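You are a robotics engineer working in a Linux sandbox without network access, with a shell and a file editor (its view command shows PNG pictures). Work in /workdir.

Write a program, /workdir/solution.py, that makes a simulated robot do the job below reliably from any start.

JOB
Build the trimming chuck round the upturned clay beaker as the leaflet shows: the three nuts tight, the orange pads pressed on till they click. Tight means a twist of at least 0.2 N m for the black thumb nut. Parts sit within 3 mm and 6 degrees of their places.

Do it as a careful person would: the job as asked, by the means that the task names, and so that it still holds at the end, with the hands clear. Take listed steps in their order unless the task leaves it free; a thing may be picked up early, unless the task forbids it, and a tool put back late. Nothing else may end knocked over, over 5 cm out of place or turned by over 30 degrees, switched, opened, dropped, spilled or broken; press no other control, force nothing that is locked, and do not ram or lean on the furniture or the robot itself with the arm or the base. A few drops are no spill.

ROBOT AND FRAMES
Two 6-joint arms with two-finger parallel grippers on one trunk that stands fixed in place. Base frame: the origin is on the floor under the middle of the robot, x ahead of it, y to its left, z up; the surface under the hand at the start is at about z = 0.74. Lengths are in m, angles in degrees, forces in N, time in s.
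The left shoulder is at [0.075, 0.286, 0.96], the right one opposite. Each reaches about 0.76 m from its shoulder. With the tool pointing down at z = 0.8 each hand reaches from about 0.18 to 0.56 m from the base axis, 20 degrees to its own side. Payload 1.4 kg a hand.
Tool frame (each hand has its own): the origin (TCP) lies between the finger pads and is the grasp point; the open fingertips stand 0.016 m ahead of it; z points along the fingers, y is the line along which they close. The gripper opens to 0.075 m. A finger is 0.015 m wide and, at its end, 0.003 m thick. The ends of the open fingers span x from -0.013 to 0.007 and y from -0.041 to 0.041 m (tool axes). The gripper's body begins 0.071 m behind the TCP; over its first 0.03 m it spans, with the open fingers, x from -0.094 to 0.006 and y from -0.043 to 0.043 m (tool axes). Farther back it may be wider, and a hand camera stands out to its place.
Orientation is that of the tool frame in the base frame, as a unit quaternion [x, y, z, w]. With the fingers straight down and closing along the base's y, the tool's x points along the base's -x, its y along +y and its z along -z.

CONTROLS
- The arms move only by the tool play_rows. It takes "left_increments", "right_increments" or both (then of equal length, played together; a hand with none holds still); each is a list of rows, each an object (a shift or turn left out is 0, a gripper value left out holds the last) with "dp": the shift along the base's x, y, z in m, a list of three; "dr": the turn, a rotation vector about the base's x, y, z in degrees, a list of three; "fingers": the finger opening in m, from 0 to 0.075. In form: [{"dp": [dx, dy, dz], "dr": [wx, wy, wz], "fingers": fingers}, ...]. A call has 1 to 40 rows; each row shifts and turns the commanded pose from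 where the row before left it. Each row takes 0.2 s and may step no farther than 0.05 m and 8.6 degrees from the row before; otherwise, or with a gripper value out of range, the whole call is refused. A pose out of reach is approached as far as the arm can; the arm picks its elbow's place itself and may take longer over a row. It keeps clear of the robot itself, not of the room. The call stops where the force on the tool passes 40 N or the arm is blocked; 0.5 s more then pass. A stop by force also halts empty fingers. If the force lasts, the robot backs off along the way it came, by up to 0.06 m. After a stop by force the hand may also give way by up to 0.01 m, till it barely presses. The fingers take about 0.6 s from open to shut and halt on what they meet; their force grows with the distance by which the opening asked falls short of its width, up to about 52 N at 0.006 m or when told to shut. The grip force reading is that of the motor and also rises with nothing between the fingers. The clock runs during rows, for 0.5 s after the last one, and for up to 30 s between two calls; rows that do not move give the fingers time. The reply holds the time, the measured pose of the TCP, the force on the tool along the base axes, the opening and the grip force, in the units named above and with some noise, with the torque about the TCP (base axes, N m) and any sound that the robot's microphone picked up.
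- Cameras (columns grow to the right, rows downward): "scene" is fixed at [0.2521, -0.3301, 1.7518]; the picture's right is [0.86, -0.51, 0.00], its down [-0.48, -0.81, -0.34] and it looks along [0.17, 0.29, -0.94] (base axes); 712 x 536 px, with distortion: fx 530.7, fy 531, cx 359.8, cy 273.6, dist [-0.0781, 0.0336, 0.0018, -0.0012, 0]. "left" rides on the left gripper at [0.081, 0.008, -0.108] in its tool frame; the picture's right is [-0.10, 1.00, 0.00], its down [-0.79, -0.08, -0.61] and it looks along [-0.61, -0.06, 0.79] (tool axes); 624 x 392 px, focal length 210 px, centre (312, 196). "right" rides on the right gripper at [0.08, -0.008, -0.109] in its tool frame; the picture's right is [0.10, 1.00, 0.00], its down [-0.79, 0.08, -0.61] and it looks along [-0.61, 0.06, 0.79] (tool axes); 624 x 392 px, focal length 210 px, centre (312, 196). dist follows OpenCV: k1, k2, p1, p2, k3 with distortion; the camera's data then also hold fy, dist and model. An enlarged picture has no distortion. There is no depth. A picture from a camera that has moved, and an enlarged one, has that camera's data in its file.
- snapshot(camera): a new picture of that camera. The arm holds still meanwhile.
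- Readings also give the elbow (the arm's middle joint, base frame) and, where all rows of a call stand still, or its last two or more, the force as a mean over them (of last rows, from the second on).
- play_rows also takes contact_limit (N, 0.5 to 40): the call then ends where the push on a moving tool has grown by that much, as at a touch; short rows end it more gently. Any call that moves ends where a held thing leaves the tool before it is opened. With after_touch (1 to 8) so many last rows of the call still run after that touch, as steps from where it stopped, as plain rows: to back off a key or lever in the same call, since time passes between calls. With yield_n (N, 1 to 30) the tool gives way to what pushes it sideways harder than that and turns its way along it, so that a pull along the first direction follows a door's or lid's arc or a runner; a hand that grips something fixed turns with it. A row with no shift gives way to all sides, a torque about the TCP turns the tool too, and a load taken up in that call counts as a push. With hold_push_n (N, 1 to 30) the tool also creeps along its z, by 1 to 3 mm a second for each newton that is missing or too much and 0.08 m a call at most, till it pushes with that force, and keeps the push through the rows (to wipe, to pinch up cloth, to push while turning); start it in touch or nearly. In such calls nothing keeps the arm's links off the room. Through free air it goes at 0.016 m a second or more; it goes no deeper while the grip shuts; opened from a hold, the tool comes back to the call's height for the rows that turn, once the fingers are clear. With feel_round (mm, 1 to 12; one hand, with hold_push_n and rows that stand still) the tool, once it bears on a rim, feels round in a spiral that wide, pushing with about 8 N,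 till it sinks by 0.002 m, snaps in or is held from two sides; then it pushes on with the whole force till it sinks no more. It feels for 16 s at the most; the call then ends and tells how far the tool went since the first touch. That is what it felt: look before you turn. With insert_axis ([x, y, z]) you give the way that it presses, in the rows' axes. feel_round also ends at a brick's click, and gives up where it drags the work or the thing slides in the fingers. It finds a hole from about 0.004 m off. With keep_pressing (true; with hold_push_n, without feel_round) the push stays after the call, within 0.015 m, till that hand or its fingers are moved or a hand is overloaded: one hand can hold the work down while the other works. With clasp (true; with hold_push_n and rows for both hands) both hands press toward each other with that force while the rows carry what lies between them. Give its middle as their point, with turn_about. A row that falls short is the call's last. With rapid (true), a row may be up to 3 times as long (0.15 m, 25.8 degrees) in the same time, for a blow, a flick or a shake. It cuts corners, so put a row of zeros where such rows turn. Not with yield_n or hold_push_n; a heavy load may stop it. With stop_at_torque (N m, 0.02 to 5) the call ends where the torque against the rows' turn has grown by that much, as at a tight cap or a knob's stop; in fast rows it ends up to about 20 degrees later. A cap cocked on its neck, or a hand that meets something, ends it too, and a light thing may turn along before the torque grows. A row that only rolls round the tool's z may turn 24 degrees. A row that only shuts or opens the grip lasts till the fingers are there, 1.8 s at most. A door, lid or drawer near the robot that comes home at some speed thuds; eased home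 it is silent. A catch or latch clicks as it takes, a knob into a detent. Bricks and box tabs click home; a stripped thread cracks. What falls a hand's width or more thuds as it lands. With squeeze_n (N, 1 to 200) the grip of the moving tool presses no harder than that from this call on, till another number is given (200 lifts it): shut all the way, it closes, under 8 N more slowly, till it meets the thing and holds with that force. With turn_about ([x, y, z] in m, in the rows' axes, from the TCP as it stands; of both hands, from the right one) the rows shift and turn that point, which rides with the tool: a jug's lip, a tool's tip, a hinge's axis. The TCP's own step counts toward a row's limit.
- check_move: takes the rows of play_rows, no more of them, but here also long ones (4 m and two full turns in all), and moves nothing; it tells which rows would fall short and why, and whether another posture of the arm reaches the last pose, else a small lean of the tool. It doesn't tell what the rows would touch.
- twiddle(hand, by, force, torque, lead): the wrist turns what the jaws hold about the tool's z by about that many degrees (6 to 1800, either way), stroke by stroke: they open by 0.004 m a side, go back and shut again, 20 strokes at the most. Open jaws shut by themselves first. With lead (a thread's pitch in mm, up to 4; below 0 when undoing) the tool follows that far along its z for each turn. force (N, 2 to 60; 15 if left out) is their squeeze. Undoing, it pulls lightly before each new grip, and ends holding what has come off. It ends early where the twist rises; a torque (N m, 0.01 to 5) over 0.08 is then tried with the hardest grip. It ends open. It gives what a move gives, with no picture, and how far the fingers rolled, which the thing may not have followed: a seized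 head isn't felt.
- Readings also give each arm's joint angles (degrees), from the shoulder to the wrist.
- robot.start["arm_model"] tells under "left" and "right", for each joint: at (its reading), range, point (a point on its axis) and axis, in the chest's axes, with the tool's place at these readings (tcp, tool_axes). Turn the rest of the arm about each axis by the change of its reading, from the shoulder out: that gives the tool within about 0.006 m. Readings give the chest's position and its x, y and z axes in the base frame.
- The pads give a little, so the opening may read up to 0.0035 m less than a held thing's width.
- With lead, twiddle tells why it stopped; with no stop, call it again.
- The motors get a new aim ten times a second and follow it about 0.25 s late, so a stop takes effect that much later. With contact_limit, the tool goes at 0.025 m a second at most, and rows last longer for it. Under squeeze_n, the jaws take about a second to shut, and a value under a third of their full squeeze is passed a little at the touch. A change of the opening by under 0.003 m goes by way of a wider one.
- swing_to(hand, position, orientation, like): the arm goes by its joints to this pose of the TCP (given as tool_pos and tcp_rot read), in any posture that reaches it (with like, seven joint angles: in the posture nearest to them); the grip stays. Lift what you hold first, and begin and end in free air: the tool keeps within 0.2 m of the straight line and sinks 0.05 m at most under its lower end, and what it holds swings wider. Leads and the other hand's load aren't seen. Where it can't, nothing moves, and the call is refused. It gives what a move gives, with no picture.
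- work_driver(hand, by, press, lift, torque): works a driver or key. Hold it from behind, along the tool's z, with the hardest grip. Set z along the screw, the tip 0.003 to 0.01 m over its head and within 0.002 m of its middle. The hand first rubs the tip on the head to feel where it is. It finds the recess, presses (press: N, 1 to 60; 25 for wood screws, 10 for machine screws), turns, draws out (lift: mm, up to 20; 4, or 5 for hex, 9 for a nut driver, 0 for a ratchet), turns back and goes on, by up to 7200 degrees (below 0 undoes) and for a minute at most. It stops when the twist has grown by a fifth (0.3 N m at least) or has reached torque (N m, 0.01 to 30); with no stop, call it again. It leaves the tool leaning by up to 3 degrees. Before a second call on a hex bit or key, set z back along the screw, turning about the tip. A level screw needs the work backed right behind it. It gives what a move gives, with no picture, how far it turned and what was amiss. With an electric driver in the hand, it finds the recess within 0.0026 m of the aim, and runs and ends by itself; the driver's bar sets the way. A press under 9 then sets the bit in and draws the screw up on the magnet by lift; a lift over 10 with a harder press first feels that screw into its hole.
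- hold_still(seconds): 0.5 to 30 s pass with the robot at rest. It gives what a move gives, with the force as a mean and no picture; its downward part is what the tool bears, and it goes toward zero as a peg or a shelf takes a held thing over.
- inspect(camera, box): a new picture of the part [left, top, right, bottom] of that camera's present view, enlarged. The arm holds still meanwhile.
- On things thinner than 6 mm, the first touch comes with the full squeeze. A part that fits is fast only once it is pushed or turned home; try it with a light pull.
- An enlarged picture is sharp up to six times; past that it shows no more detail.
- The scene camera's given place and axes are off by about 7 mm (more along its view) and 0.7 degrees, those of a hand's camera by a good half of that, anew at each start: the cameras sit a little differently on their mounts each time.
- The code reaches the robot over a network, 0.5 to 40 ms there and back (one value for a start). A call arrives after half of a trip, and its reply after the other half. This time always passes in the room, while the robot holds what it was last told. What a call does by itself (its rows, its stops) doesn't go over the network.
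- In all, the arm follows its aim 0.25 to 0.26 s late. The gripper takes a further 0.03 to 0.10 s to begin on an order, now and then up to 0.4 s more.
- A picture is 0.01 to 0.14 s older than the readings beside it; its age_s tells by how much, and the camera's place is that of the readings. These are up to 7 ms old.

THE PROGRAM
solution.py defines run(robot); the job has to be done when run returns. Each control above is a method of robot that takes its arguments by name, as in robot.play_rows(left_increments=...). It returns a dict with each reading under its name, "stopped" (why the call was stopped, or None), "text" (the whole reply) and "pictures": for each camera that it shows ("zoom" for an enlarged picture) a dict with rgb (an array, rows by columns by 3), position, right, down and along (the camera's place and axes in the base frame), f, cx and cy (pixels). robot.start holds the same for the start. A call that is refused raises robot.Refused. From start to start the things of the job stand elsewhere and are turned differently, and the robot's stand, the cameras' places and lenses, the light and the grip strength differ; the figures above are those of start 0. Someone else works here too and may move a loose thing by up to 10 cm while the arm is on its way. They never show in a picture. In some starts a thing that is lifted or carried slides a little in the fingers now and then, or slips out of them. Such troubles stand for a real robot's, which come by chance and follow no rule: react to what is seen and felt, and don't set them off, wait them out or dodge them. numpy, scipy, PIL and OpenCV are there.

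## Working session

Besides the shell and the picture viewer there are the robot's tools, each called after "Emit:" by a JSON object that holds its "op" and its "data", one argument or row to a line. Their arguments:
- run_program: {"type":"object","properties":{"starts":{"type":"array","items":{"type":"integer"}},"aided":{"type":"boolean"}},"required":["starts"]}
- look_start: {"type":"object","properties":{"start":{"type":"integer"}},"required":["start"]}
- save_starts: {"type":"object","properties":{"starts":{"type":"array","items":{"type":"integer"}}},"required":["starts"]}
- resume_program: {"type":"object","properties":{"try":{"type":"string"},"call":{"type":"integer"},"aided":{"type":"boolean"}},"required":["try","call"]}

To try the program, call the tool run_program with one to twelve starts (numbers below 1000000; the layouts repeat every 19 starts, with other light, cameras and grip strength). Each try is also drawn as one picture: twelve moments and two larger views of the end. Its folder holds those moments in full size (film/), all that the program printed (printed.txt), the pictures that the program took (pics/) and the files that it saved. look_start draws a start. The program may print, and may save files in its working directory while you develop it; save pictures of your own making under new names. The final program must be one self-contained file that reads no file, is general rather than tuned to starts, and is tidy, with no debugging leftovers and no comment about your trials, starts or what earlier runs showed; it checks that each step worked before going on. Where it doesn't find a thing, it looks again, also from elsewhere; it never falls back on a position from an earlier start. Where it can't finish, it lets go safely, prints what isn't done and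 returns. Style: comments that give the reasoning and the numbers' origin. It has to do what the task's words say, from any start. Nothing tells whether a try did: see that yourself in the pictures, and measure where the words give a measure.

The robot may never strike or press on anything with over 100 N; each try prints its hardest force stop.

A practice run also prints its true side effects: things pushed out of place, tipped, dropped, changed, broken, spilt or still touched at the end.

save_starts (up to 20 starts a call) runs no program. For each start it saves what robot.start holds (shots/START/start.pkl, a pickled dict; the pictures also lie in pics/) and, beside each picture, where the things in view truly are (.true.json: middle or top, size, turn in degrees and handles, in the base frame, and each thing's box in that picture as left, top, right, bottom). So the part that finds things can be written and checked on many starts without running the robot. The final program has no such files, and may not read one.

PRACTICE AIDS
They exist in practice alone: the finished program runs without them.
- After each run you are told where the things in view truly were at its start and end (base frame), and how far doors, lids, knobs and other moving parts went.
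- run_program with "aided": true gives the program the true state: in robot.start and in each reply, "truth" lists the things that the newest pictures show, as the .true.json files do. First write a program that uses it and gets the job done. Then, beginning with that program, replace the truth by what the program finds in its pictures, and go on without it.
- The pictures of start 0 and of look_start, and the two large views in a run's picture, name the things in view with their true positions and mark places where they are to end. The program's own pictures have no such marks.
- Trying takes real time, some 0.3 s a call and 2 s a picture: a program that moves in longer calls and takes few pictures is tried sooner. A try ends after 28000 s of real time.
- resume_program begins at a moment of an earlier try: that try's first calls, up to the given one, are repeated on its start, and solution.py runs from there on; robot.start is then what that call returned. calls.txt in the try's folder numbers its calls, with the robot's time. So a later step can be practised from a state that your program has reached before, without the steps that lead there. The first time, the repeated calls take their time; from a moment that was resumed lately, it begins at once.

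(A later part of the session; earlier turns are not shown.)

```bash
cd /workdir; cat src/70_moves.py
```

```text
# ---------------------------------------------------------------- handling

REGRIP = 1.5    # what setting a part down on the way counts as, against awkwardness
SHALLOW = 1.0   # and what a higher, shallower grip does

# One carry: the azimuths at which the part is taken and placed, and the pose it goes to.
Move = collections.namedtuple("Move", "cost thing arm pitch taken placed lift goal")


class Hands:
    """Both arms and the cameras at work on the things of one table."""

    def __init__(self, robot):
        self.robot = robot
        self.arms = [Arm(robot, "left"), Arm(robot, "right")]
        self.things = []
        self.eyes = Eyes(robot, self.arms, self.things)
        self.ground = np.full(Relief.CELLS, TABLE + TALLEST, np.float32)
        self.plate = self.bench = None
        self.ghosts = []    # parts as they will stand in the finished chuck

    def other(self, arm):
        return self.arms[1 - self.arms.index(arm)]

    def loose(self, kind):
        return [thing for thing in self.things if thing.kind == kind and not thing.fitted]

    def relief(self, *without, extra=()):
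        absent = [*without, *(arm.held for arm in self.arms)]
        return Relief(self.ground, [*extra, *(thing for thing in self.things if thing not in absent)])

    def look(self, wanted, centre, radius, *arms):
        """Fit things to close-ups by these arms' cameras (None: the scene's).

        Tells whether the first thing was found and none of the others is plainly missing.
        """
        shares = self.eyes.study([self.eyes.shoot(arm, centre, radius) for arm in arms], wanted)
        return shares[wanted[0]] is not None and all(s is None or s >= FOUND for s in shares.values())

    def find_again(self, thing, margin, *arms):
        """Look at one part, held or not, where it is believed to be."""
        holder = next((arm for arm in self.arms if arm.held is thing), None)
        middle = carry(holder.pose @ holder.grip if holder else thing.pose, thing.shape.middle)
        if not self.look([thing], middle, thing.shape.reach + margin, *arms):
            raise Trouble(f"the {thing.kind} is not where it should be")

    # ------------------------------------------------------------ getting about

    def aloft(self, arm, bearing=None, pitch=10 * DEG):
        """A pose high and near the arm's base; without a bearing, well to its own side."""
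        if bearing is None:
            bearing = 85 * DEG if arm.side == "left" else -85 * DEG
        place = arm.linkage.base + [0.26 * np.cos(bearing), 0.26 * np.sin(bearing), 1.0]
        return frame(place, tool_axes(bearing, pitch))

    def make_room(self, arm, way):
        """Send the other arm aside if it stands in this one's way."""
        other = self.other(arm)
        if berth(arm, way, other).min() < min(0.03, berth(arm, [arm.pose], other)[0] - MM):
            self.travel(other, self.aloft(other, 40 * DEG if other.side == "left" else -40 * DEG))

    def travel(self, arm, goal, opening=None):
        """Go to a pose by a clear way."""
        relief = self.relief()
        width = arm.opening if opening is None else max(opening, arm.opening)
        way = route(arm, arm.pose, goal, relief, width)
        if way is None:
            middle = self.aloft(arm, arm.bearing(arm.pose[:3, 3])[0])
            legs = [route(arm, *ends, relief, width) for ends in ((arm.pose, middle), (middle, goal))]
            if None in legs:
                raise Trouble(f"the {arm.side} arm finds no clear way")
            way = legs[0] + legs[1]
        self.make_room(arm, way)
        arm.follow(way, opening)

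    def take_post(self, worker, centre, lowest):
        """Bring the idle hand's camera to where it sees the work across the worker's own view.

        Returns the idle arm, or None (the scene camera) if it has no such place.
        """
        arm = self.other(worker)
        own_view = unit((centre - self.eyes.camera(worker)[:3, 3]) * [1, 1, 0])
        poses = [arm.pose]
        for way, rise, distance, aside in itertools.product(
                np.arange(0, 360, 12) * DEG, np.array([22, 35, 50]) * DEG, (0.23, 0.3, 0.4, 0.5),
                np.array([-30, 0, 30]) * DEG):
            eye = centre + distance * rot(UP * way) @ [-np.cos(rise), 0, np.sin(rise)]
            # 22 degrees off the tool's axis the view passes well beyond the fingertips.
            axes = tool_axes(way + aside, 68 * DEG - rise)
            poses.append(frame(eye - axes @ arm.mount[:3, 3], axes))
        relief, poses = self.relief(), np.array(poses)
        for allowed in (lambda: arm.linkage.room(poses) > 25 * MM,
                        lambda: berth(arm, poses, worker, [lowest]) > 0.05,
                        lambda: relief.clearance(outline(arm, poses, WIDE_OPEN) - 0.02 * UP) > 0.02):
            poses = poses[allowed()]
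            if not len(poses):
                return None
        cameras = poses @ arm.mount
        sight = centre - cameras[:, :3, 3]
        moves = norm(poses[:, :3, 3] - arm.pose[:3, 3])
        costs = (1.5 * (unit(sight * [1, 1, 0]) @ own_view) ** 2 + norm(sight) / 0.3
                 + 0.4 * (moves > MM) + 0.3 * moves + 6 * (1 - (unit(sight) * cameras[:, :3, 2]).sum(1)))
        blockers = [(worker.solids(), worker.pose, 3 * MM)]
        blockers += [(t.shape.solids, t.pose, -0.3 * MM) for t in self.things
                     if t is not worker.held and norm(t.place - centre) < 0.25]
        points = centre + corners((-0.012, 0, 0.012), (-0.012, 0, 0.012), (0, 0.006))

        def cost_with_view(i):
            own = [(arm.solids(WIDE_OPEN)[:9], poses[i], 3 * MM)]
            return costs[i] + 4 * hidden(points, cameras[i, :3, 3], blockers + own).mean()

        for i in sorted(np.argsort(costs)[:60], key=cost_with_view)[:6]:
            if moves[i] < MM:
                return arm
            way = route(arm, arm.pose, poses[i], relief, WIDE_OPEN)
            if way and berth(arm, way, worker).min() > min(0.02, berth(arm, [arm.pose], worker)[0] - MM):
                arm.follow(way, WIDE_OPEN)
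                return arm
        return None

    # ------------------------------------------------------------ taking stock

    def face(self, arm, aside):
        """Hold a hand aloft, looking that far to its own side of the plate (None: out of the way)."""
        if aside is None:
            return self.travel(arm, self.aloft(arm), WIDE_OPEN)
        ahead = np.clip(arm.bearing(self.plate.place)[0], -1, 1) if self.plate else 0.0
        bearing = ahead + (aside if arm.side == "left" else -aside)
        self.travel(arm, self.aloft(arm, bearing, 30 * DEG), WIDE_OPEN)

    def anchor(self):
        """Find the plate; as first seen it fixes the frame that cameras and arms are fitted into."""
        for aside, least in ((None, 0.55), (0.0, 0.55), (40 * DEG, FOUND), (None, FOUND)):
            for arm in self.arms:
                self.face(arm, aside)
            Overview(self.eyes).find("plate", least)
            if self.things:
                self.plate = self.things[0]
                self.plate.spread, self.plate.fitted = None, True
                self.look([self.plate], self.plate.place, 0.13, None)
                return
        raise Trouble("the plate is nowhere to be seen")

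    def survey(self):
        """Find every loose part afresh, and how high other things may stand.

        The scene camera looks with the arms aside and with them ahead, as each hides some of
        the table. The hands' cameras add views from the side. Doubtful fits are taken last.
        """
        for arm in self.arms:
            self.face(arm, None)
        hints = [thing for thing in self.things if not thing.fitted] + self.ghosts
        self.things[:] = [thing for thing in self.things if thing.fitted]
        self.ground = np.full_like(self.ground, TABLE + TALLEST)
        hulls = []

        def take_in(arm, least):
            view = Overview(self.eyes, arm)
            for kind in KIT:
                view.find(kind, least, [thing.pose for thing in hints if thing.kind == kind])
            hulls.append(view.clutter())

        take_in(None, SURE)
        for arm in self.arms:
            self.face(arm, 0.0)
        take_in(None, SURE)
        registered = [arm for arm in self.arms if self.register(arm)]
        for arm in registered:
            take_in(arm, SURE)
            self.face(arm, 40 * DEG)
            take_in(arm, SURE)
        for least, aside in itertools.product((0.55, FOUND), (20 * DEG, -20 * DEG, None)):
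            for arm in self.arms:
                if len(self.things) < sum(KIT.values()):
                    self.face(arm, aside)
                    take_in(arm if arm in registered and aside else None, least)
        self.ground = np.maximum(np.min(hulls, 0), Relief.bare(self.arms))
        if self.bench is None:  # between the parts as they were laid out there is surely table
            self.bench = ConvexHull([thing.place[:2] for thing in self.things], qhull_options="QJ")

    def register(self, arm):
        """Tie an arm to the plate; its camera is first tied to its fingers."""
        for rise in (0, 20 * MM, 40 * MM):
            if rise:
                arm.glide(raised(arm.pose, 20 * MM))
            arm.calibrated = arm.calibrated or self.eyes.calibrate(arm)
            if arm.calibrated and self.look([self.plate], self.plate.place, 0.14, arm, None):
                return True
        return False

    # ------------------------------------------------------------ picking up and setting down

    def costs(self, kind, place, relief, **options):
        """The awkwardness of holding a part at a place, by arm, pitch and azimuth."""
        return np.array([grip_costs(arm, kind, place, relief, **options) for arm in self.arms])

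    def spare_spots(self, thing, relief, count=8):
        """Empty places on the table, the handiest for the two arms first."""
        height = relief.layers[0].reshape(relief.CELLS)
        room = ndimage.distance_transform_edt(height < TABLE + MM)[::5, ::5] * relief.CELL
        places = relief.places()[::5, ::5]
        radius = np.abs(np.array(thing.shape.bounds)[:, :2]).max()
        distances = np.array([arm.bearing(places)[1] for arm in self.arms])
        costs = (np.abs(distances - 0.38).max(0) + 0.3 * norm(places - self.plate.place[:2])
                 - np.minimum(room, radius + 0.05))
        costs[(room < radius + 0.022) | (distances.min(0) > 0.55) | ~self.on_table(places)] = np.inf
        spots = []
        while len(spots) < count and np.isfinite(costs.min()):
            spots.append(np.r_[places.reshape(-1, 2)[costs.argmin()], TABLE])
            costs[norm(places - spots[-1][:2]) < 0.05] = np.inf
        return spots

    def on_table(self, places):
        sides = self.bench.equations
        return (places[..., :2] @ sides[:, :2].T + sides[:, 2]).max(-1) < 0.04

    def plan(self, thing, goal, rise):
        """The next move toward a goal that is entered from that far above.

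        Where no one grip suits both ends, the part goes by way of a spare spot, where
        it can change hands and pitch and be turned.
        """
        kind, relief = thing.kind, self.relief(thing)
        turn = round(wrap(heading(goal) - heading(thing.pose)) / TURN_STEP) % len(AZIMUTHS)
        moves = []
        for lift in {0.0, HIGHER.get(kind, 0.0)}:
            here = self.costs(kind, thing.place + UP * lift, relief)
            there = self.costs(kind, goal[:3, 3] + UP * lift, relief, spare=RELEASE, rise=rise)
            there += SHALLOW * (lift > 0)
            direct = Carry(kind, here, there)
            moves.append(Move(direct.costs[turn], thing, *direct.choice(turn, self.arms), lift, goal))
            if kind == "rod" or moves[-1].cost <= here.min() + there.min() + REGRIP:
                continue    # a rod will not stand on the table
            for place in self.spare_spots(thing, relief):
                spot = self.costs(kind, place + UP * lift, relief, slack=3 * MM)
                first, onward = Carry(kind, here, spot), Carry(kind, spot, there).costs
                onward = np.minimum(onward, chained(Carry(kind, spot, spot).costs, onward)[0] + REGRIP)
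                total, share = (table[turn] for table in chained(first.costs, onward))
                pose = upright(*place, heading(thing.pose) + AZIMUTHS[share])
                moves.append(Move(total + REGRIP, thing, *first.choice(share, self.arms), lift, pose))
        return min(moves, key=lambda move: move.cost)

    def straddle(self, arm, thing, azimuth, pitch, lift=0.0, spare=7 * MM):
        """Bring the open fingers down on both sides of a part, looking at each stage."""
        clear = thing.shape.height - GRIPS[thing.kind][1] * MM - lift

        def grip(height=0.0):
            return raised(grip_pose(thing.kind, thing.pose, azimuth, pitch), lift + height)

        self.travel(arm, pulled_in(arm, [grip(clear + 25 * MM)])[0], open_for(thing.kind, spare))
        self.make_room(arm, [grip()])
        self.find_again(thing, 25 * MM, arm)
        arm.glide(grip(clear + 4 * MM))
        self.find_again(thing, 5 * MM, arm)
        arm.glide(grip())
        self.find_again(thing, 5 * MM, arm)
        if norm(gap(grip(), arm.pose)[:3]) > 1.2 * MM:
            arm.glide(grip())

    def pick(self, move):
        arm, thing = move.arm, move.thing
        print("plan", thing.kind, round(move.cost, 2), arm.side, round(move.pitch / DEG), round(wrap(move.taken) / DEG), round(wrap(move.placed) / DEG), move.lift, thing.place, move.goal[:3, 3])  # DEV
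        width, tips, squeeze = GRIPS[thing.kind]
        self.straddle(arm, thing, move.taken, move.pitch, move.lift)
        arm.set_fingers(0.0, squeeze_n=squeeze)
        if abs(arm.opening - width * MM) > 4.5 * MM:
            raise Trouble(f"the fingers missed the {thing.kind}")
        arm.taken_from = thing.pose
        arm.held, arm.grip, arm.grip_spread = thing, inverse(arm.pose) @ thing.pose, FRESH_GRIP
        arm.grip[1, 3] -= carry(arm.grip, [0, 0, (tips + 4) * MM])[1]     # the jaws centre it
        arm.glide(pulled_in(arm, [raised(arm.pose, 25 * MM)], 4 * MM)[0])
        self.check_hold(arm)

    def check_hold(self, arm, *watchers):
        """See how the part sits in the fingers now, as it may have slid."""
        thing = arm.held
        if arm.opening < (GRIPS[thing.kind][0] - 5) * MM:
            raise Trouble(f"the {thing.kind} has slipped out")
        arm.grip_spread = FRESH_GRIP
        self.find_again(thing, 12 * MM, arm, *watchers)

    def holding(self, arm, pose, azimuth, height=0.0):
        """The tool pose that puts the held part over pose; a round one may face any way."""
        if arm.held.kind != "slider":
            pose = pose @ upright(0, 0, 0, azimuth - azimuth_of(pose @ inverse(arm.grip)))
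        return raised(pose @ inverse(arm.grip), height)

    def lower(self, arm, pose, azimuth, end, leg=6 * MM, give=3 * MM):
        """Bring the held part down to a height over pose, or until it bears.

        The arm is a spring of some 2 N/mm, so how far it stays behind its command tells the
        push better than the force reading does. Returns the height that the part got to.
        """
        def reached():
            return (arm.pose @ arm.grip)[2, 3] - pose[2, 3]

        height = reached() - max(arm.lag[2], 0)
        while height > end + 1e-6 and arm.lag[2] < give:
            heights = np.linspace(height, max(height - leg, end), 4)[1:]
            height = heights[-1]
            if not arm.reach_for([self.holding(arm, pose, azimuth, h) for h in heights]):
                raise Trouble(f"the {arm.side} arm was stopped with the {arm.held.kind}")
        return reached()

    def let_go(self, arm):
        """Take the push off, open the fingers a little and draw them up clear of the part."""
        thing = arm.held
        arm.play([nudged(arm.reading, np.r_[0, 0, -MM, 0, 0, 0])] * 2)
        thing.pose, thing.spread = arm.pose @ arm.grip, doubt(2, 2)
        arm.held = None
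        arm.set_fingers(open_for(thing.kind, RELEASE), squeeze_n=200)
        self.rise_from(arm, thing)

    def rise_from(self, arm, thing):
        clear = thing.shape.height - GRIPS[thing.kind][1] * MM + 12 * MM
        arm.glide(pulled_in(arm, [raised(arm.pose, clear)], 3 * MM)[0])

    def set_down(self, arm, pose, azimuth):
        """Stand the held part on the table or in the rack."""
        thing = arm.held
        self.travel(arm, self.holding(arm, pose, azimuth, 30 * MM))
        self.check_hold(arm)
        arm.glide(self.holding(arm, pose, azimuth, 6 * MM))
        self.lower(arm, pose, azimuth, -12 * MM, leg=3 * MM, give=2.5 * MM)
        self.let_go(arm)
        thing.pose, thing.spread = upright(*thing.place[:2], pose[2, 3], heading(thing.pose)), STANDING
        self.find_again(thing, 10 * MM, arm)

    def put_aside(self, arm):
        """Stand the held part on a spare spot, or a rod in an empty hole of the rack."""
        thing, relief = arm.held, self.relief()
        if thing.kind == "rod":
            holes = [rack.pose @ hole for rack in self.loose("rack") for hole in RACK_HOLES]
            rods = [rod for rod in self.loose("rod") if rod is not thing]
            goals = [hole for hole in holes if all(apart(hole, rod.pose) > 0.02 for rod in rods)]
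            goals = sorted(goals, key=lambda hole: apart(hole, arm.taken_from))[:1]
        else:
            goals = [upright(*place) for place in self.spare_spots(thing, relief)]
        options = [goal @ upright(0, 0, 0, azimuth) for goal in goals for azimuth in AZIMUTHS]
        tools = np.array(options).reshape(-1, 4, 4) @ inverse(arm.grip)
        costs = awkwardness(arm, tools, relief, [open_for(thing.kind)], slack=3 * MM)
        if not np.isfinite(costs).any():
            raise Trouble(f"there is no place to put the {thing.kind}")
        self.set_down(arm, options[costs.argmin()], azimuth_of(tools[costs.argmin()]))

    # ------------------------------------------------------------ parts that no hand can take

    def takeable(self, thing, *without, extra=()):
        relief = self.relief(thing, *without, extra=extra)
        return np.isfinite(self.costs(thing.kind, thing.place, relief, slack=MM).min())

    def carry_off(self, thing):
        """Carry a part to a spare spot that the finished chuck leaves open; whether that can be done."""
        here = self.costs(thing.kind, thing.place, self.relief(thing))
        later, moves = self.relief(thing, extra=self.ghosts), []
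        for place in self.spare_spots(thing, later) if np.isfinite(here.min()) else ():
            way = Carry(thing.kind, here, self.costs(thing.kind, place, later, slack=3 * MM))
            turn = way.costs.argmin()
            pose = upright(*place, heading(thing.pose) + AZIMUTHS[turn])
            moves.append(Move(way.costs[turn], thing, *way.choice(turn, self.arms), 0.0, pose))
        move = min(moves, key=lambda move: move.cost, default=None)
        if move is None or not np.isfinite(move.cost):
            return False
        self.pick(move)
        self.set_down(move.arm, move.goal, move.placed)
        return True

    def free_up(self, thing, later=()):
        """See to it that a part can be taken, even once the later things stand in the chuck."""
        for _ in range(4):
            if self.takeable(thing, extra=later):
                return
            neighbours = [other for other in self.things if other.kind not in ("rack", "rod")
                          and not other.fitted and 0 < apart(other.pose, thing.pose) < 0.2]
            if not (self.carry_off(thing) or self.drag(thing, later) or any(
                    self.takeable(thing, other) and self.carry_off(other) for other in neighbours)):
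                break
        raise Trouble(f"no hand can take the {thing.kind}")

    def bearings(self, thing):
        """Ways to bear on a part with the shut fingertips, as (cost, arm, pose, point borne on).

        Rolled so that its camera is to the side, a hand can lean and reach farther than it grips.
        """
        relief, found = self.relief(), []
        tips = corners((-5, 6.5), (-2.6, 2.6), (16,)) * MM
        for arm in self.arms:
            ahead = arm.bearing(thing.place)[0]
            axes = np.array([tool_axes(ahead + turn * DEG, pitch * DEG, roll * DEG)
                             for turn in range(-60, 61, 10) for pitch in range(0, 73, 3) for roll in (-90, 0, 90)])
            ends = tips @ axes.transpose(0, 2, 1)
            low = ends[..., 2:] < ends[..., 2:].min(1, keepdims=True) + 0.1 * MM
            for point in carry(thing.pose, FLATS[thing.kind][1]):
                poses = np.tile(np.eye(4), (len(axes), 1, 1))
                poses[:, :3, :3], poses[:, :3, 3] = axes, point - (ends * low).sum(1) / low.sum(1)
                above = frame(UP * 3 * MM) @ poses
                costs = awkwardness(arm, above, relief, [0.0], rise=8 * MM, view=False)
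                found += [(costs[i], arm, poses[i], point) for i in np.argsort(costs)[:6] if costs[i] < np.inf]
        return found

    def drag(self, thing, later):
        """Slide a part under a fingertip to where it can be taken; whether there is such a way."""
        if thing.kind not in FLATS:
            return False
        relief, options = self.relief(thing), []
        ahead, bearings = self.relief(thing, extra=later), self.bearings(thing)
        body = carry(thing.pose, part_skin(thing.kind, 5 * MM)) + MM * UP
        for angle, length in itertools.product(np.arange(0, 360, 20) * DEG, (0.04, 0.07, 0.11)):
            way = rot(UP * angle)[:, 0]
            shifts = np.outer(np.linspace(0, length, 12), way)
            if (not self.on_table(thing.place + shifts[-1])
                    or relief.clearance(body + shifts[1:, None]).min() < 8 * MM):
                continue
            gain = self.costs(thing.kind, thing.place + shifts[-1], ahead, slack=4 * MM).min()
            for cost, arm, pose, point in bearings:
                # Borne on too near its leading edge, a part would tip rather than slide.
                lever = (FLATS[thing.kind][0] - (point - thing.middle) @ way) / (point[2] - TABLE)
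                cost += min(gain, 12) + 20 * length + 8 * max(1.1 - lever, 0)
                options.append((cost, len(options), arm, pose, shifts))
        for cost, _, arm, pose, shifts in sorted(options):
            poses = [shifted(pose, shift) for shift in shifts]
            if (arm.room(poses).min() > 2 * MM
                    and relief.clearance(outline(arm, poses, 0.0)).min() > 3 * MM):
                print("drag", thing.kind, round(cost, 1), arm.side, pose[:3, 2], pose[:3, 1], (pose[:3, 3] - thing.place) / MM, shifts[-1] / MM)  # DEV
                self.slide(arm, thing, inverse(thing.pose) @ pose, shifts)
                return True
        return False

    def slide(self, arm, thing, bearing, shifts):
        """Bear on a part with a few newtons, the tool posed so on it, and take it along the shifts."""
        self.travel(arm, pulled_in(arm, [raised(thing.pose @ bearing, 30 * MM)])[0], 40 * MM)
        self.find_again(thing, 25 * MM, arm)
        arm.glide(raised(thing.pose @ bearing, 8 * MM))
        self.find_again(thing, 10 * MM, arm)
        pose = thing.pose @ bearing
        arm.glide(raised(pose, 4 * MM), fingers=0.0)
        for height in np.arange(0, -12, -1.5) * MM:
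            arm.reach_for([raised(pose, height)])
            print("   bear", round(height / MM, 1), np.round(arm.lag[:3] / MM, 1), arm.force, np.round(gap(arm.pose, pose)[:3] / MM, 1))  # DEV
            if arm.lag[2] > 3.5 * MM:
                break
        arm.reach_for([shifted(pose, shift + UP * height) for shift in shifts])
        print("   slid", np.round(arm.lag[:3] / MM, 1), arm.force)  # DEV
        arm.reach_for([shifted(pose, shifts[-1] + UP * rise * MM) for rise in (0, 3, 6)])
        arm.glide(pulled_in(arm, [raised(arm.pose, 25 * MM)])[0], fingers=40 * MM)
        thing.pose, thing.spread = shifted(thing.pose, shifts[-1]), doubt((8, 8, 0.2), (0.1, 0.1, 10))
        self.find_again(thing, 35 * MM, arm)
```

```bash
cd /workdir; cat src/80_job.py src/60_eyes.py
```

```text
# ---------------------------------------------------------------- the chuck

# The leaflet's steps 2 to 9, in its order. For each kind of part: what guides it, the middle of
# the mouth (stud's tip, hole, ...) on that guide, the heights over the plate's face of that mouth
# and of the part's underside when it is home, and how far from the plate's middle it then stands.
SOCKET_CIRCLE = STUD_CIRCLE - SLIDER_SPAN
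STEPS = {
    "slider": ("plate", (STUD_CIRCLE, 0, STUD_HEIGHT), STUD_HEIGHT, 0.0, SOCKET_CIRCLE),
    "nut": ("plate", (STUD_CIRCLE, 0, STUD_HEIGHT), STUD_HEIGHT, SLIDER_BAR, STUD_CIRCLE),
    "pin": ("plate", (0, 0, 0), 0.0, -PIN_HOLE, 0.0),
    "cone": ("pin", (0, 0, 46 * MM), 46 * MM - PIN_HOLE, 0.0, 0.0),
    "beaker": ("cone", (0, 0, 10 * MM), 46 * MM - PIN_HOLE, 0.0, 0.0),
    "rod": ("slider", (0, 0, SOCKET_MOUTH), SOCKET_MOUTH, SOCKET_FLOOR, SOCKET_CIRCLE),
    "pad": ("rod", (0, 0, 72 * MM), SOCKET_FLOOR + 72 * MM, SOCKET_FLOOR + ROD_COLLAR, SOCKET_CIRCLE),
    "spinner": ("beaker", (0, 0, 105 * MM), 105 * MM, 105 * MM, 0.0),
}
PLAY = doubt(0.7, 1)        # how much a fitted part can shift and rock in its seat
THREAD_PITCH = 1 * MM
TIGHT = 0.45                # N m; twice what is asked leaves room for error in the reading


class Seat:
    """One place in the chuck and the part that sits there."""

    def __init__(self, kind, slot, plate, below):
        self.kind, self.slot, self.plate, self.below = kind, slot, plate, below
        self.thing, self.done = None, False
        self.point, mouth, self.level, radius = STEPS[kind][1:]
        self.depth = mouth - self.level
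        self.ghost = Thing(kind, plate.pose @ SLOTS[slot] @ frame((radius, 0, self.level)))
        # A nut only drops as far as the start of its thread, some 7 mm short of home.
        self.home = 9 * MM if kind == "nut" else 2.3 * MM

    def __str__(self):
        return self.kind + (f" {self.slot + 1}" if KIT[self.kind] > 1 else "")

    @property
    def guide(self):
        return self.below.thing if self.below else self.plate

    @property
    def mouth(self):
        """The frame of the mouth, upright, where the guide was last seen."""
        pose = self.guide.pose if self.below else self.plate.pose @ SLOTS[self.slot]
        x, y, _ = carry(pose, self.point)
        return upright(x, y, PLATE_FACE + self.level + self.depth, heading(pose))

    @property
    def goal(self):
        return self.mouth @ frame((-SLIDER_SPAN if self.kind == "slider" else 0, 0, -self.depth))

    def offset(self, pose):
        """How far a part at that pose is to the side of the mouth's axis, and above home."""
        hole = pose @ frame((SLIDER_SPAN if self.kind == "slider" else 0, 0, 0))
        return apart(hole, self.mouth), pose[2, 3] - self.goal[2, 3]

    def holds(self, pose):
        """Whether a part at that pose is home, with margin on the 3 mm and 6 degrees allowed."""
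        aside, above = self.offset(pose)
        return aside < (1.6 if self.kind == "spinner" else 2.8) * MM and above < self.home and tilt(pose) < 4.5 * DEG


class Job(Hands):
    """Builds the chuck seat by seat, and takes stock afresh whenever something goes wrong."""

    def __init__(self, robot):
        super().__init__(robot)
        self.seats = []

    def lay_out(self):
        self.anchor()
        for kind, (guide, *_) in STEPS.items():
            below = [seat for seat in self.seats if seat.kind == guide] or [None]
            self.seats += [Seat(kind, slot, self.plate, below[slot % len(below)]) for slot in range(KIT[kind])]
        self.survey()
        self.ghosts = [seat.ghost for seat in self.seats]

    def look_ahead(self):
        """Fetch now, while the plate is still low, what the growing chuck would put out of reach."""
        order = list(STEPS)
        for kind in order:
            later = [ghost for ghost in self.ghosts if order.index(ghost.kind) <= order.index(kind)]
            gone = [thing for earlier in order[:order.index(kind)] for thing in self.loose(earlier)]
            for thing in self.loose(kind):
                on_table = thing.place[2] < TABLE + 2 * MM
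                if on_table and not self.takeable(thing, *gone, extra=later):
                    self.free_up(thing, later)

    def next_seat(self):
        """The open seat of the earliest step; the farthest first, lest near parts bar the way."""
        waiting = [seat for seat in self.seats if not seat.done]
        return max((seat for seat in waiting if seat.kind == waiting[0].kind), default=None,
                   key=lambda seat: min(arm.bearing(seat.mouth[:3, 3])[1] for arm in self.arms))

    def fill(self, seat):
        """Fetch a part for a seat, by as many carries as it takes, and put it in."""
        things = self.loose(seat.kind)
        if not things:
            raise Trouble(f"no loose {seat.kind} is to be seen")
        seat.thing = next((thing for thing in things if seat.holds(thing.pose)), None)
        for _ in range(6):
            if seat.thing:
                seat.thing.fitted, seat.thing.spread = True, PLAY
                return
            goal, rise = seat.goal, seat.depth + 15 * MM
            move = min((self.plan(thing, goal, rise) for thing in things), key=lambda move: move.cost)
            things = [move.thing]
            if not np.isfinite(move.cost):
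                if self.takeable(move.thing):
                    raise Trouble(f"no hand can put the {seat} in")
                self.free_up(move.thing)
                continue
            self.pick(move)
            if move.goal is not goal:
                self.set_down(move.arm, move.goal, move.placed)
            elif self.insert(move.arm, seat, move.placed):
                seat.thing = move.thing
        raise Trouble(f"the {seat} will not sit")

    def insert(self, arm, seat, azimuth):
        """Put the held part into its seat and let go; whether it is seen to sit there."""
        thing, guide = arm.held, seat.guide
        self.travel(arm, self.holding(arm, seat.goal, azimuth, seat.depth + 15 * MM))
        centre = seat.mouth[:3, 3]
        lowest = self.holding(arm, seat.goal, azimuth)
        self.make_room(arm, [lowest])
        cameras = arm, self.take_post(arm, centre, lowest)
        self.look([self.plate], centre, 0.1, *cameras)
        self.check_hold(arm, cameras[1])

        def see():
            if guide.spread is not None:
                guide.spread = PLAY
            if not self.look([thing], centre, max(thing.shape.reach, 25 * MM), *cameras):
                self.check_hold(arm, cameras[1])
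            print("   at", np.round(np.array(seat.offset(thing.pose)) / MM, 1), round(tilt(thing.pose) / DEG, 1), "lag", np.round(arm.lag[:3] / MM, 1))  # DEV
            return seat.offset(thing.pose)

        for stir in np.array([2.5, 3, 3.5, 4, 4.5]) * MM:
            for _ in range(3):
                arm.glide(self.holding(arm, seat.goal, azimuth, seat.depth + 3 * MM))
                if see()[0] < 1.0 * MM:
                    break
            self.work_in(arm, seat, azimuth, stir)
            arm.grip_spread = arm.grip_spread + doubt(1, 1)     # a push may shift it in the grip
            aside, above = see()
            if above < seat.home and (seat.depth > 0 or aside < 1.3 * MM):
                break
        else:
            raise Trouble(f"the {seat} will not go in")
        if seat.kind == "pad":
            self.click(arm, seat, azimuth)
        self.let_go(arm)
        self.find_again(thing, 10 * MM, *cameras)
        print("   final", seat, np.round(np.array(seat.offset(thing.pose)) / MM, 1), round(tilt(thing.pose) / DEG, 1))  # DEV
        return seat.holds(thing.pose)

    def work_in(self, arm, seat, azimuth, stir):
        """Lower the part; where it catches on a rim, stir it under a light push and go on."""
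        goal = seat.goal
        for _ in range(3):
            height = self.lower(arm, goal, azimuth, -6 * MM, leg=(4 if seat.depth else 2) * MM)
            print("   lowered", round(height / MM, 1), np.round(arm.lag[:3] / MM, 1))  # DEV
            if height < seat.home or not seat.depth:
                return
            poses = []
            for share in np.r_[np.linspace(0.3, 1, 20), 0]:     # two and a half widening rounds
                angle = 22 * share
                pose = shifted(goal, share * stir * np.array([np.cos(angle), np.sin(angle), 0]))
                if seat.kind == "slider":   # it must also find its way between the rails
                    pivot = frame((SLIDER_SPAN, 0, 0))
                    pose = pose @ pivot @ upright(0, 0, 0, share * 2.5 * DEG * np.sin(angle / 2)) @ inverse(pivot)
                poses.append(self.holding(arm, pose, azimuth, height - 2.5 * MM))
            arm.reach_for(poses)
            if (arm.pose @ arm.grip)[2, 3] - goal[2, 3] > height - 1.2 * MM:
                return

    def click(self, arm, seat, azimuth):
        """Press a pad on until it has been heard to click; 14 mm of lag is about 20 N."""
        for give in np.array([5, 8, 11, 14]) * MM:
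            self.lower(arm, seat.goal, azimuth, -20 * MM, leg=3 * MM, give=give)
            print("   press", np.round(arm.lag[:3] / MM, 1), arm.force, arm.heard)  # DEV
            if "snap" in arm.heard or "click" in arm.heard:
                return
        raise Trouble(f"the {seat} did not click")

    # ------------------------------------------------------------ nuts

    def strokes(self, nut):
        """The arm, pitch and run of azimuths (falling: clockwise) that turn a nut the most."""
        relief, best = self.relief(nut), (0, None)
        for arm in self.arms:
            tables = [grip_costs(arm, "nut", nut.place + UP * rise, relief, RELEASE, slack=4 * MM)
                      for rise in (0, PLATE_FACE + SLIDER_BAR - nut.place[2])]
            ahead = round(arm.bearing(nut.place)[0] / TURN_STEP)
            turns = np.arange(ahead + 17, ahead - 18, -1)   # wider strokes would miss the axis
            for pitch, costs in zip(PITCHES, np.maximum(*tables)):
                costs = costs[turns % len(AZIMUTHS)]
                runs, count = ndimage.label(np.isfinite(costs))
                for run in (runs == i + 1 for i in range(count)):
                    worth = (run.sum() - 1) / (4 + costs[run].mean())
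                    if worth > best[0]:
                        best = worth, (arm, pitch, turns[run] * TURN_STEP)
        if best[1] is None:
            raise Trouble("no hand can turn the nut")
        return best[1]

    def tighten(self, seat):
        """Run a nut down its stud, turning the leaning hand about the stud's axis, and seat it."""
        nut = seat.thing
        arm, pitch, azimuths = self.strokes(nut)
        print("strokes", arm.side, round(pitch / DEG), np.round(azimuths[[0, -1]] / DEG))  # DEV
        opening, sweep_angle = open_for("nut", RELEASE), azimuths[0] - azimuths[-1]
        wanted = np.linspace(azimuths[0], azimuths[-1], int(sweep_angle / (8 * DEG)) + 2)
        frictions = []

        def grip(azimuth, height):
            return grip_pose("nut", raised(seat.goal, height), azimuth, pitch)

        self.straddle(arm, nut, azimuths[-1], pitch, spare=RELEASE)
        self.make_room(arm, [grip(azimuth, 0) for azimuth in wanted])
        for stroke in range(int(12 * 2 * np.pi / sweep_angle)):     # six or seven turns are due
            height = seat.offset(nut.pose)[1]
            back = [azimuth for azimuth in wanted[::-1] if wrap(azimuth - azimuth_of(arm.pose)) > 0]
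            arm.follow([grip(azimuth, height) for azimuth in [*back, wanted[0]]])
            nut.spread = doubt((0.4, 0.4, 1), 0.7)
            if stroke % 3 == 0:
                self.find_again(nut, 15 * MM, arm)
                height = seat.offset(nut.pose)[1]
            arm.set_fingers(0.0)
            if abs(arm.opening - GRIPS["nut"][0] * MM) > 4.5 * MM:
                raise Trouble("the fingers missed the nut")
            # A push of 3 N starts the thread; after that the hand only follows its lead.
            height -= 1.5 * MM if height > 4.5 * MM else 0
            leads = (wanted[0] - wanted) / (2 * np.pi) * THREAD_PITCH
            free = arm.reach_for([grip(a, height - lead) for a, lead in zip(wanted, leads)], stop_at_torque=0.3)
            friction = np.clip(np.median(frictions or [0]), 0, 0.3)
            print("   stroke", stroke, round(height / MM, 1), free, arm.torque, np.round(arm.lag / [MM, MM, MM, DEG, DEG, DEG], 1))  # DEV
            if free:
                frictions.append(arm.torque[2])
            azimuth, twists = azimuth_of(arm.pose), [arm.torque[2] - friction]
            while not free and twists[-1] < TIGHT and wrap(azimuth - wanted[-1]) > 0:
                azimuth -= 5 * DEG
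                arm.reach_for([grip(azimuth, height)] * 2)
                twists.append(arm.torque[2] - friction)
                print("      twist", round(twists[-1], 2), np.round(arm.lag[5] / DEG, 1))  # DEV
            arm.play([arm.reading] * 2) if not free else None
            arm.set_fingers(opening)
            nut.pose = raised(nut.pose, -leads[-1] if free else 0)
            # A weak grip slides round the nut before the full twist is reached.
            if max(twists) >= TIGHT or sum(twist > 0.3 for twist in twists) >= 5:
                break
        else:
            raise Trouble(f"{seat} does not come tight")
        self.rise_from(arm, nut)
        self.find_again(nut, 15 * MM, arm)
        print("   tight at", np.round(np.array(seat.offset(nut.pose)) / MM, 1))  # DEV
        if seat.offset(nut.pose)[1] > 2.5 * MM:
            raise Trouble(f"{seat} binds before it is down")

    # ------------------------------------------------------------ the whole

    def free_hands(self):
        """After a mishap: put down what is still held, open the fingers and lift them clear."""
        for arm in self.arms:
            thing = arm.held
            if thing:
                arm.set_fingers(0.0)
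                if arm.opening < (GRIPS[thing.kind][0] - 5) * MM:
                    arm.held = None
            if arm.held is None:
                arm.set_fingers(min(arm.opening + 2 * RELEASE, WIDE_OPEN), squeeze_n=200)
            arm.reach_for(between(arm.pose, pulled_in(arm, [raised(arm.pose, 35 * MM)], 4 * MM)[0], 6 * MM))
            if arm.held:
                self.put_aside(arm)

    def build(self):
        if not self.seats:
            self.lay_out()
        mishaps, checked = 0, False
        while seat := self.next_seat():
            try:
                if not checked:
                    checked = True
                    self.look_ahead()
                if seat.thing is None:
                    for arm in self.arms:
                        arm.heard = ""
                    self.fill(seat)
                if seat.kind == "nut":
                    self.tighten(seat)
                seat.done = True
            except Trouble as trouble:
                print(f"!! {seat}: {trouble}")
                mishaps += 1
                if mishaps > 3:
                    raise
                self.free_hands()
                self.survey()
        for arm in self.arms:
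            self.travel(arm, self.aloft(arm))


# ---------------------------------------------------------------- looking

STANDING = doubt((4, 4, 0.2), (0.1, 0.1, 4))        # a loose part as the scene camera places it
FRESH_GRIP = doubt(2, 3)
FOUND = 0.4     # share of a part's visible edges that a picture must bear out
RESTLESS = doubt(0.2, 0.3)      # what a held part may do between two looks


class Eyes:
    """The three cameras, and joint fits of the hands and the parts to their pictures."""

    def __init__(self, robot, arms, things):
        self.robot, self.arms, self.things = robot, arms, things
        self.lenses = {name: robot.start["pictures"][name] for name in ("scene", "left", "right")}
        # The stated error of the scene camera, which is larger along its view.
        self.scene = Picture(self.lenses["scene"]).given
        self.scene_spread = doubt((8, 8, 14), 0.8)

    def camera(self, arm):
        return self.scene if arm is None else arm.pose @ arm.mount

    def enlarge(self, name, box, scale=1):
        data = self.robot.inspect(camera=name, box=[int(round(v)) for v in box])["pictures"]["zoom"]
        rgb = cv2.resize(data["rgb"], None, fx=scale, fy=scale)
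        return Picture({**data, "rgb": rgb, **{key: data[key] * scale for key in ("f", "cx", "cy")}})

    def shoot(self, arm, centre, radius):
        """A picture, by a hand's camera or else the scene's, of a ball that big round centre."""
        name = arm.side if arm else "scene"
        lens = self.lenses[name]
        size = np.array(lens["rgb"].shape[1::-1])
        local = carry(inverse(self.camera(arm)), centre)
        local[2] = max(local[2], 0.02)
        flat = local[:2] / local[2]
        k1, k2 = lens.get("dist", (0, 0))[:2]
        middle = flat * (1 + k1 * (flat @ flat) + k2 * (flat @ flat) ** 2) * lens["f"]
        # Enlarging past six times shows no more.
        half = size / 2 * np.clip(2 * radius / local[2] * lens["f"] / size[1], 1 / 6, 1)
        middle = np.clip(middle + [lens["cx"], lens["cy"]], half, size - half)
        picture = self.enlarge(name, [*(middle - half), *(middle + half)])
        picture.arm = arm
        if arm:
            arm.note(picture.given @ inverse(arm.given_mount))
        return picture

    def calibrate(self, arm):
        """Find where the camera truly sits on its hand, from the outline of the open fingers."""
        arm.set_fingers(WIDE_OPEN)
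        picture = self.enlarge(arm.side, [225, 140, 399, 250])
        arm.mount = arm.given_mount = inverse(arm.reading) @ picture.given
        fits = []
        for depth in np.arange(-9, 10, 3) * MM:     # a wrong scale would match one finger only
            camera = Unknown(arm.given_mount, doubt(4, 0.2))
            camera.local = shifted(camera.guess, camera.guess[:3, 2] * depth)
            fits.append(Sighting(picture, camera, finger_outline(), Unknown(np.eye(4))))
            align(fits[-1:])
            adjust(fits[-1:], (8, 5, 3, 1.5, 1))
        best = max(fits, key=lambda fit: fit.share)
        arm.mount = best.camera.local
        return best.share > 0.8

    def blockers(self, picture, camera, poses, tools):
        """What may hide things in a picture, each as (owner, solids, pose, margin)."""
        found = [(thing, thing.shape.solids, unknown, 0.3 * MM) for thing, unknown in poses.items()]
        for arm in self.arms:
            if arm is picture.arm:
                found.append((arm, arm.solids()[:9], tools[arm], 1 * MM))
            else:
                found.append((arm, arm.solids(), tools[arm], 2.5 * MM))
                joints = arm.linkage.solve(arm.pose)[1]
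                links = [Convex(np.concatenate([corners(*[(-0.045, 0.045)] * 3) + end for end in ends]))
                         for ends in zip(joints[1:4], joints[2:5])]
                found.append((arm, links, Unknown(np.eye(4)), 0.0))
        return found

    def sightings(self, picture, camera, poses, tools, shown):
        """A sighting of each of the shown things that lies within the picture."""
        eye = camera.pose[:3, 3]

        def cone(solids, unknown):
            points = carry(unknown.pose, [solid.middle for solid in solids])
            middle = points.mean(0)
            reach = (norm(points - middle) + [solid.reach for solid in solids]).max() + 0.02
            return unit(middle - eye), np.arcsin(min(reach / norm(middle - eye), 1))

        def overlap(a, b):
            return np.arccos(np.clip(a[0] @ b[0], -1, 1)) < a[1] + b[1]

        middle, corner = unit(picture.rays(camera.pose, [picture.size / 2, (0, 0)]))
        view = middle, 1.3 * np.arccos(middle @ corner)
        blockers = [(b, cone(b[1], b[2])) for b in self.blockers(picture, camera, poses, tools)]
        found = {}
        for thing in shown:
            own = cone(thing.shape.solids, poses[thing])
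            if overlap(own, view):
                near = [b for b, other in blockers
                        if b[0] is not thing and (b[0] in self.arms or overlap(own, other))]
                found[thing] = Sighting(picture, camera, thing.shape, poses[thing],
                                        lambda near=near: [(s, u.pose, g) for _, s, u, g in near])
        return found

    def study(self, pictures, wanted):
        """Fit the hands and the things to pictures just taken.

        Returns the share of each wanted thing's visible edges that was found (None if too
        few are visible). Only what was found is learnt from.
        """
        tools = {arm: Unknown(arm.pose, arm.spread) for arm in self.arms}
        scene = Unknown(self.scene, self.scene_spread)
        poses = {thing: Unknown(thing.pose, thing.spread) for thing in self.things}
        for arm in self.arms:
            if arm.held:
                poses[arm.held] = Unknown(arm.grip, arm.grip_spread + RESTLESS, tools[arm])
        shown = [*wanted, *(t for t in self.things if t not in wanted and t.fitted)]
        cameras = {arm: Unknown(arm.mount, None, tools[arm]) for arm in self.arms} | {None: scene}
        seen = [self.sightings(p, cameras[p.arm], poses, tools, shown) for p in pictures]
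        every = [sighting for group in seen for sighting in group.values()]
        if not every:
            return dict.fromkeys(wanted)
        align([s for group in seen for thing, s in group.items() if thing in wanted] or every)
        adjust(every)
        shares = {}
        for thing in shown:
            own = [group[thing] for group in seen if thing in group]
            count = sum(s.count for s in own)
            shares[thing] = sum(s.matched for s in own) / count if count >= 12 else None
        self.last = seen, shares
        if any(shares[thing] is not None and shares[thing] < FOUND for thing in wanted):
            return {thing: shares[thing] for thing in wanted}
        for arm in self.arms:
            if tools[arm].spread is not tools[arm].doubt:
                arm.learn(tools[arm])
        self.scene, self.scene_spread = scene.local, scene.spread + doubt(0.1, 0.01)
        for thing in shown:
            unknown = poses[thing]
            if unknown.doubt is not None and (shares[thing] or 0) >= FOUND:
                thing.pose = unknown.pose
                holder = next((arm for arm in self.arms if arm.held is thing), None)
                if holder:
                    holder.grip, holder.grip_spread = unknown.local, unknown.spread
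                else:
                    # Half of the old doubt is kept, as one look shares its errors with the next.
                    thing.spread = (unknown.spread + thing.spread) / 2
        return {thing: shares[thing] for thing in wanted}
```

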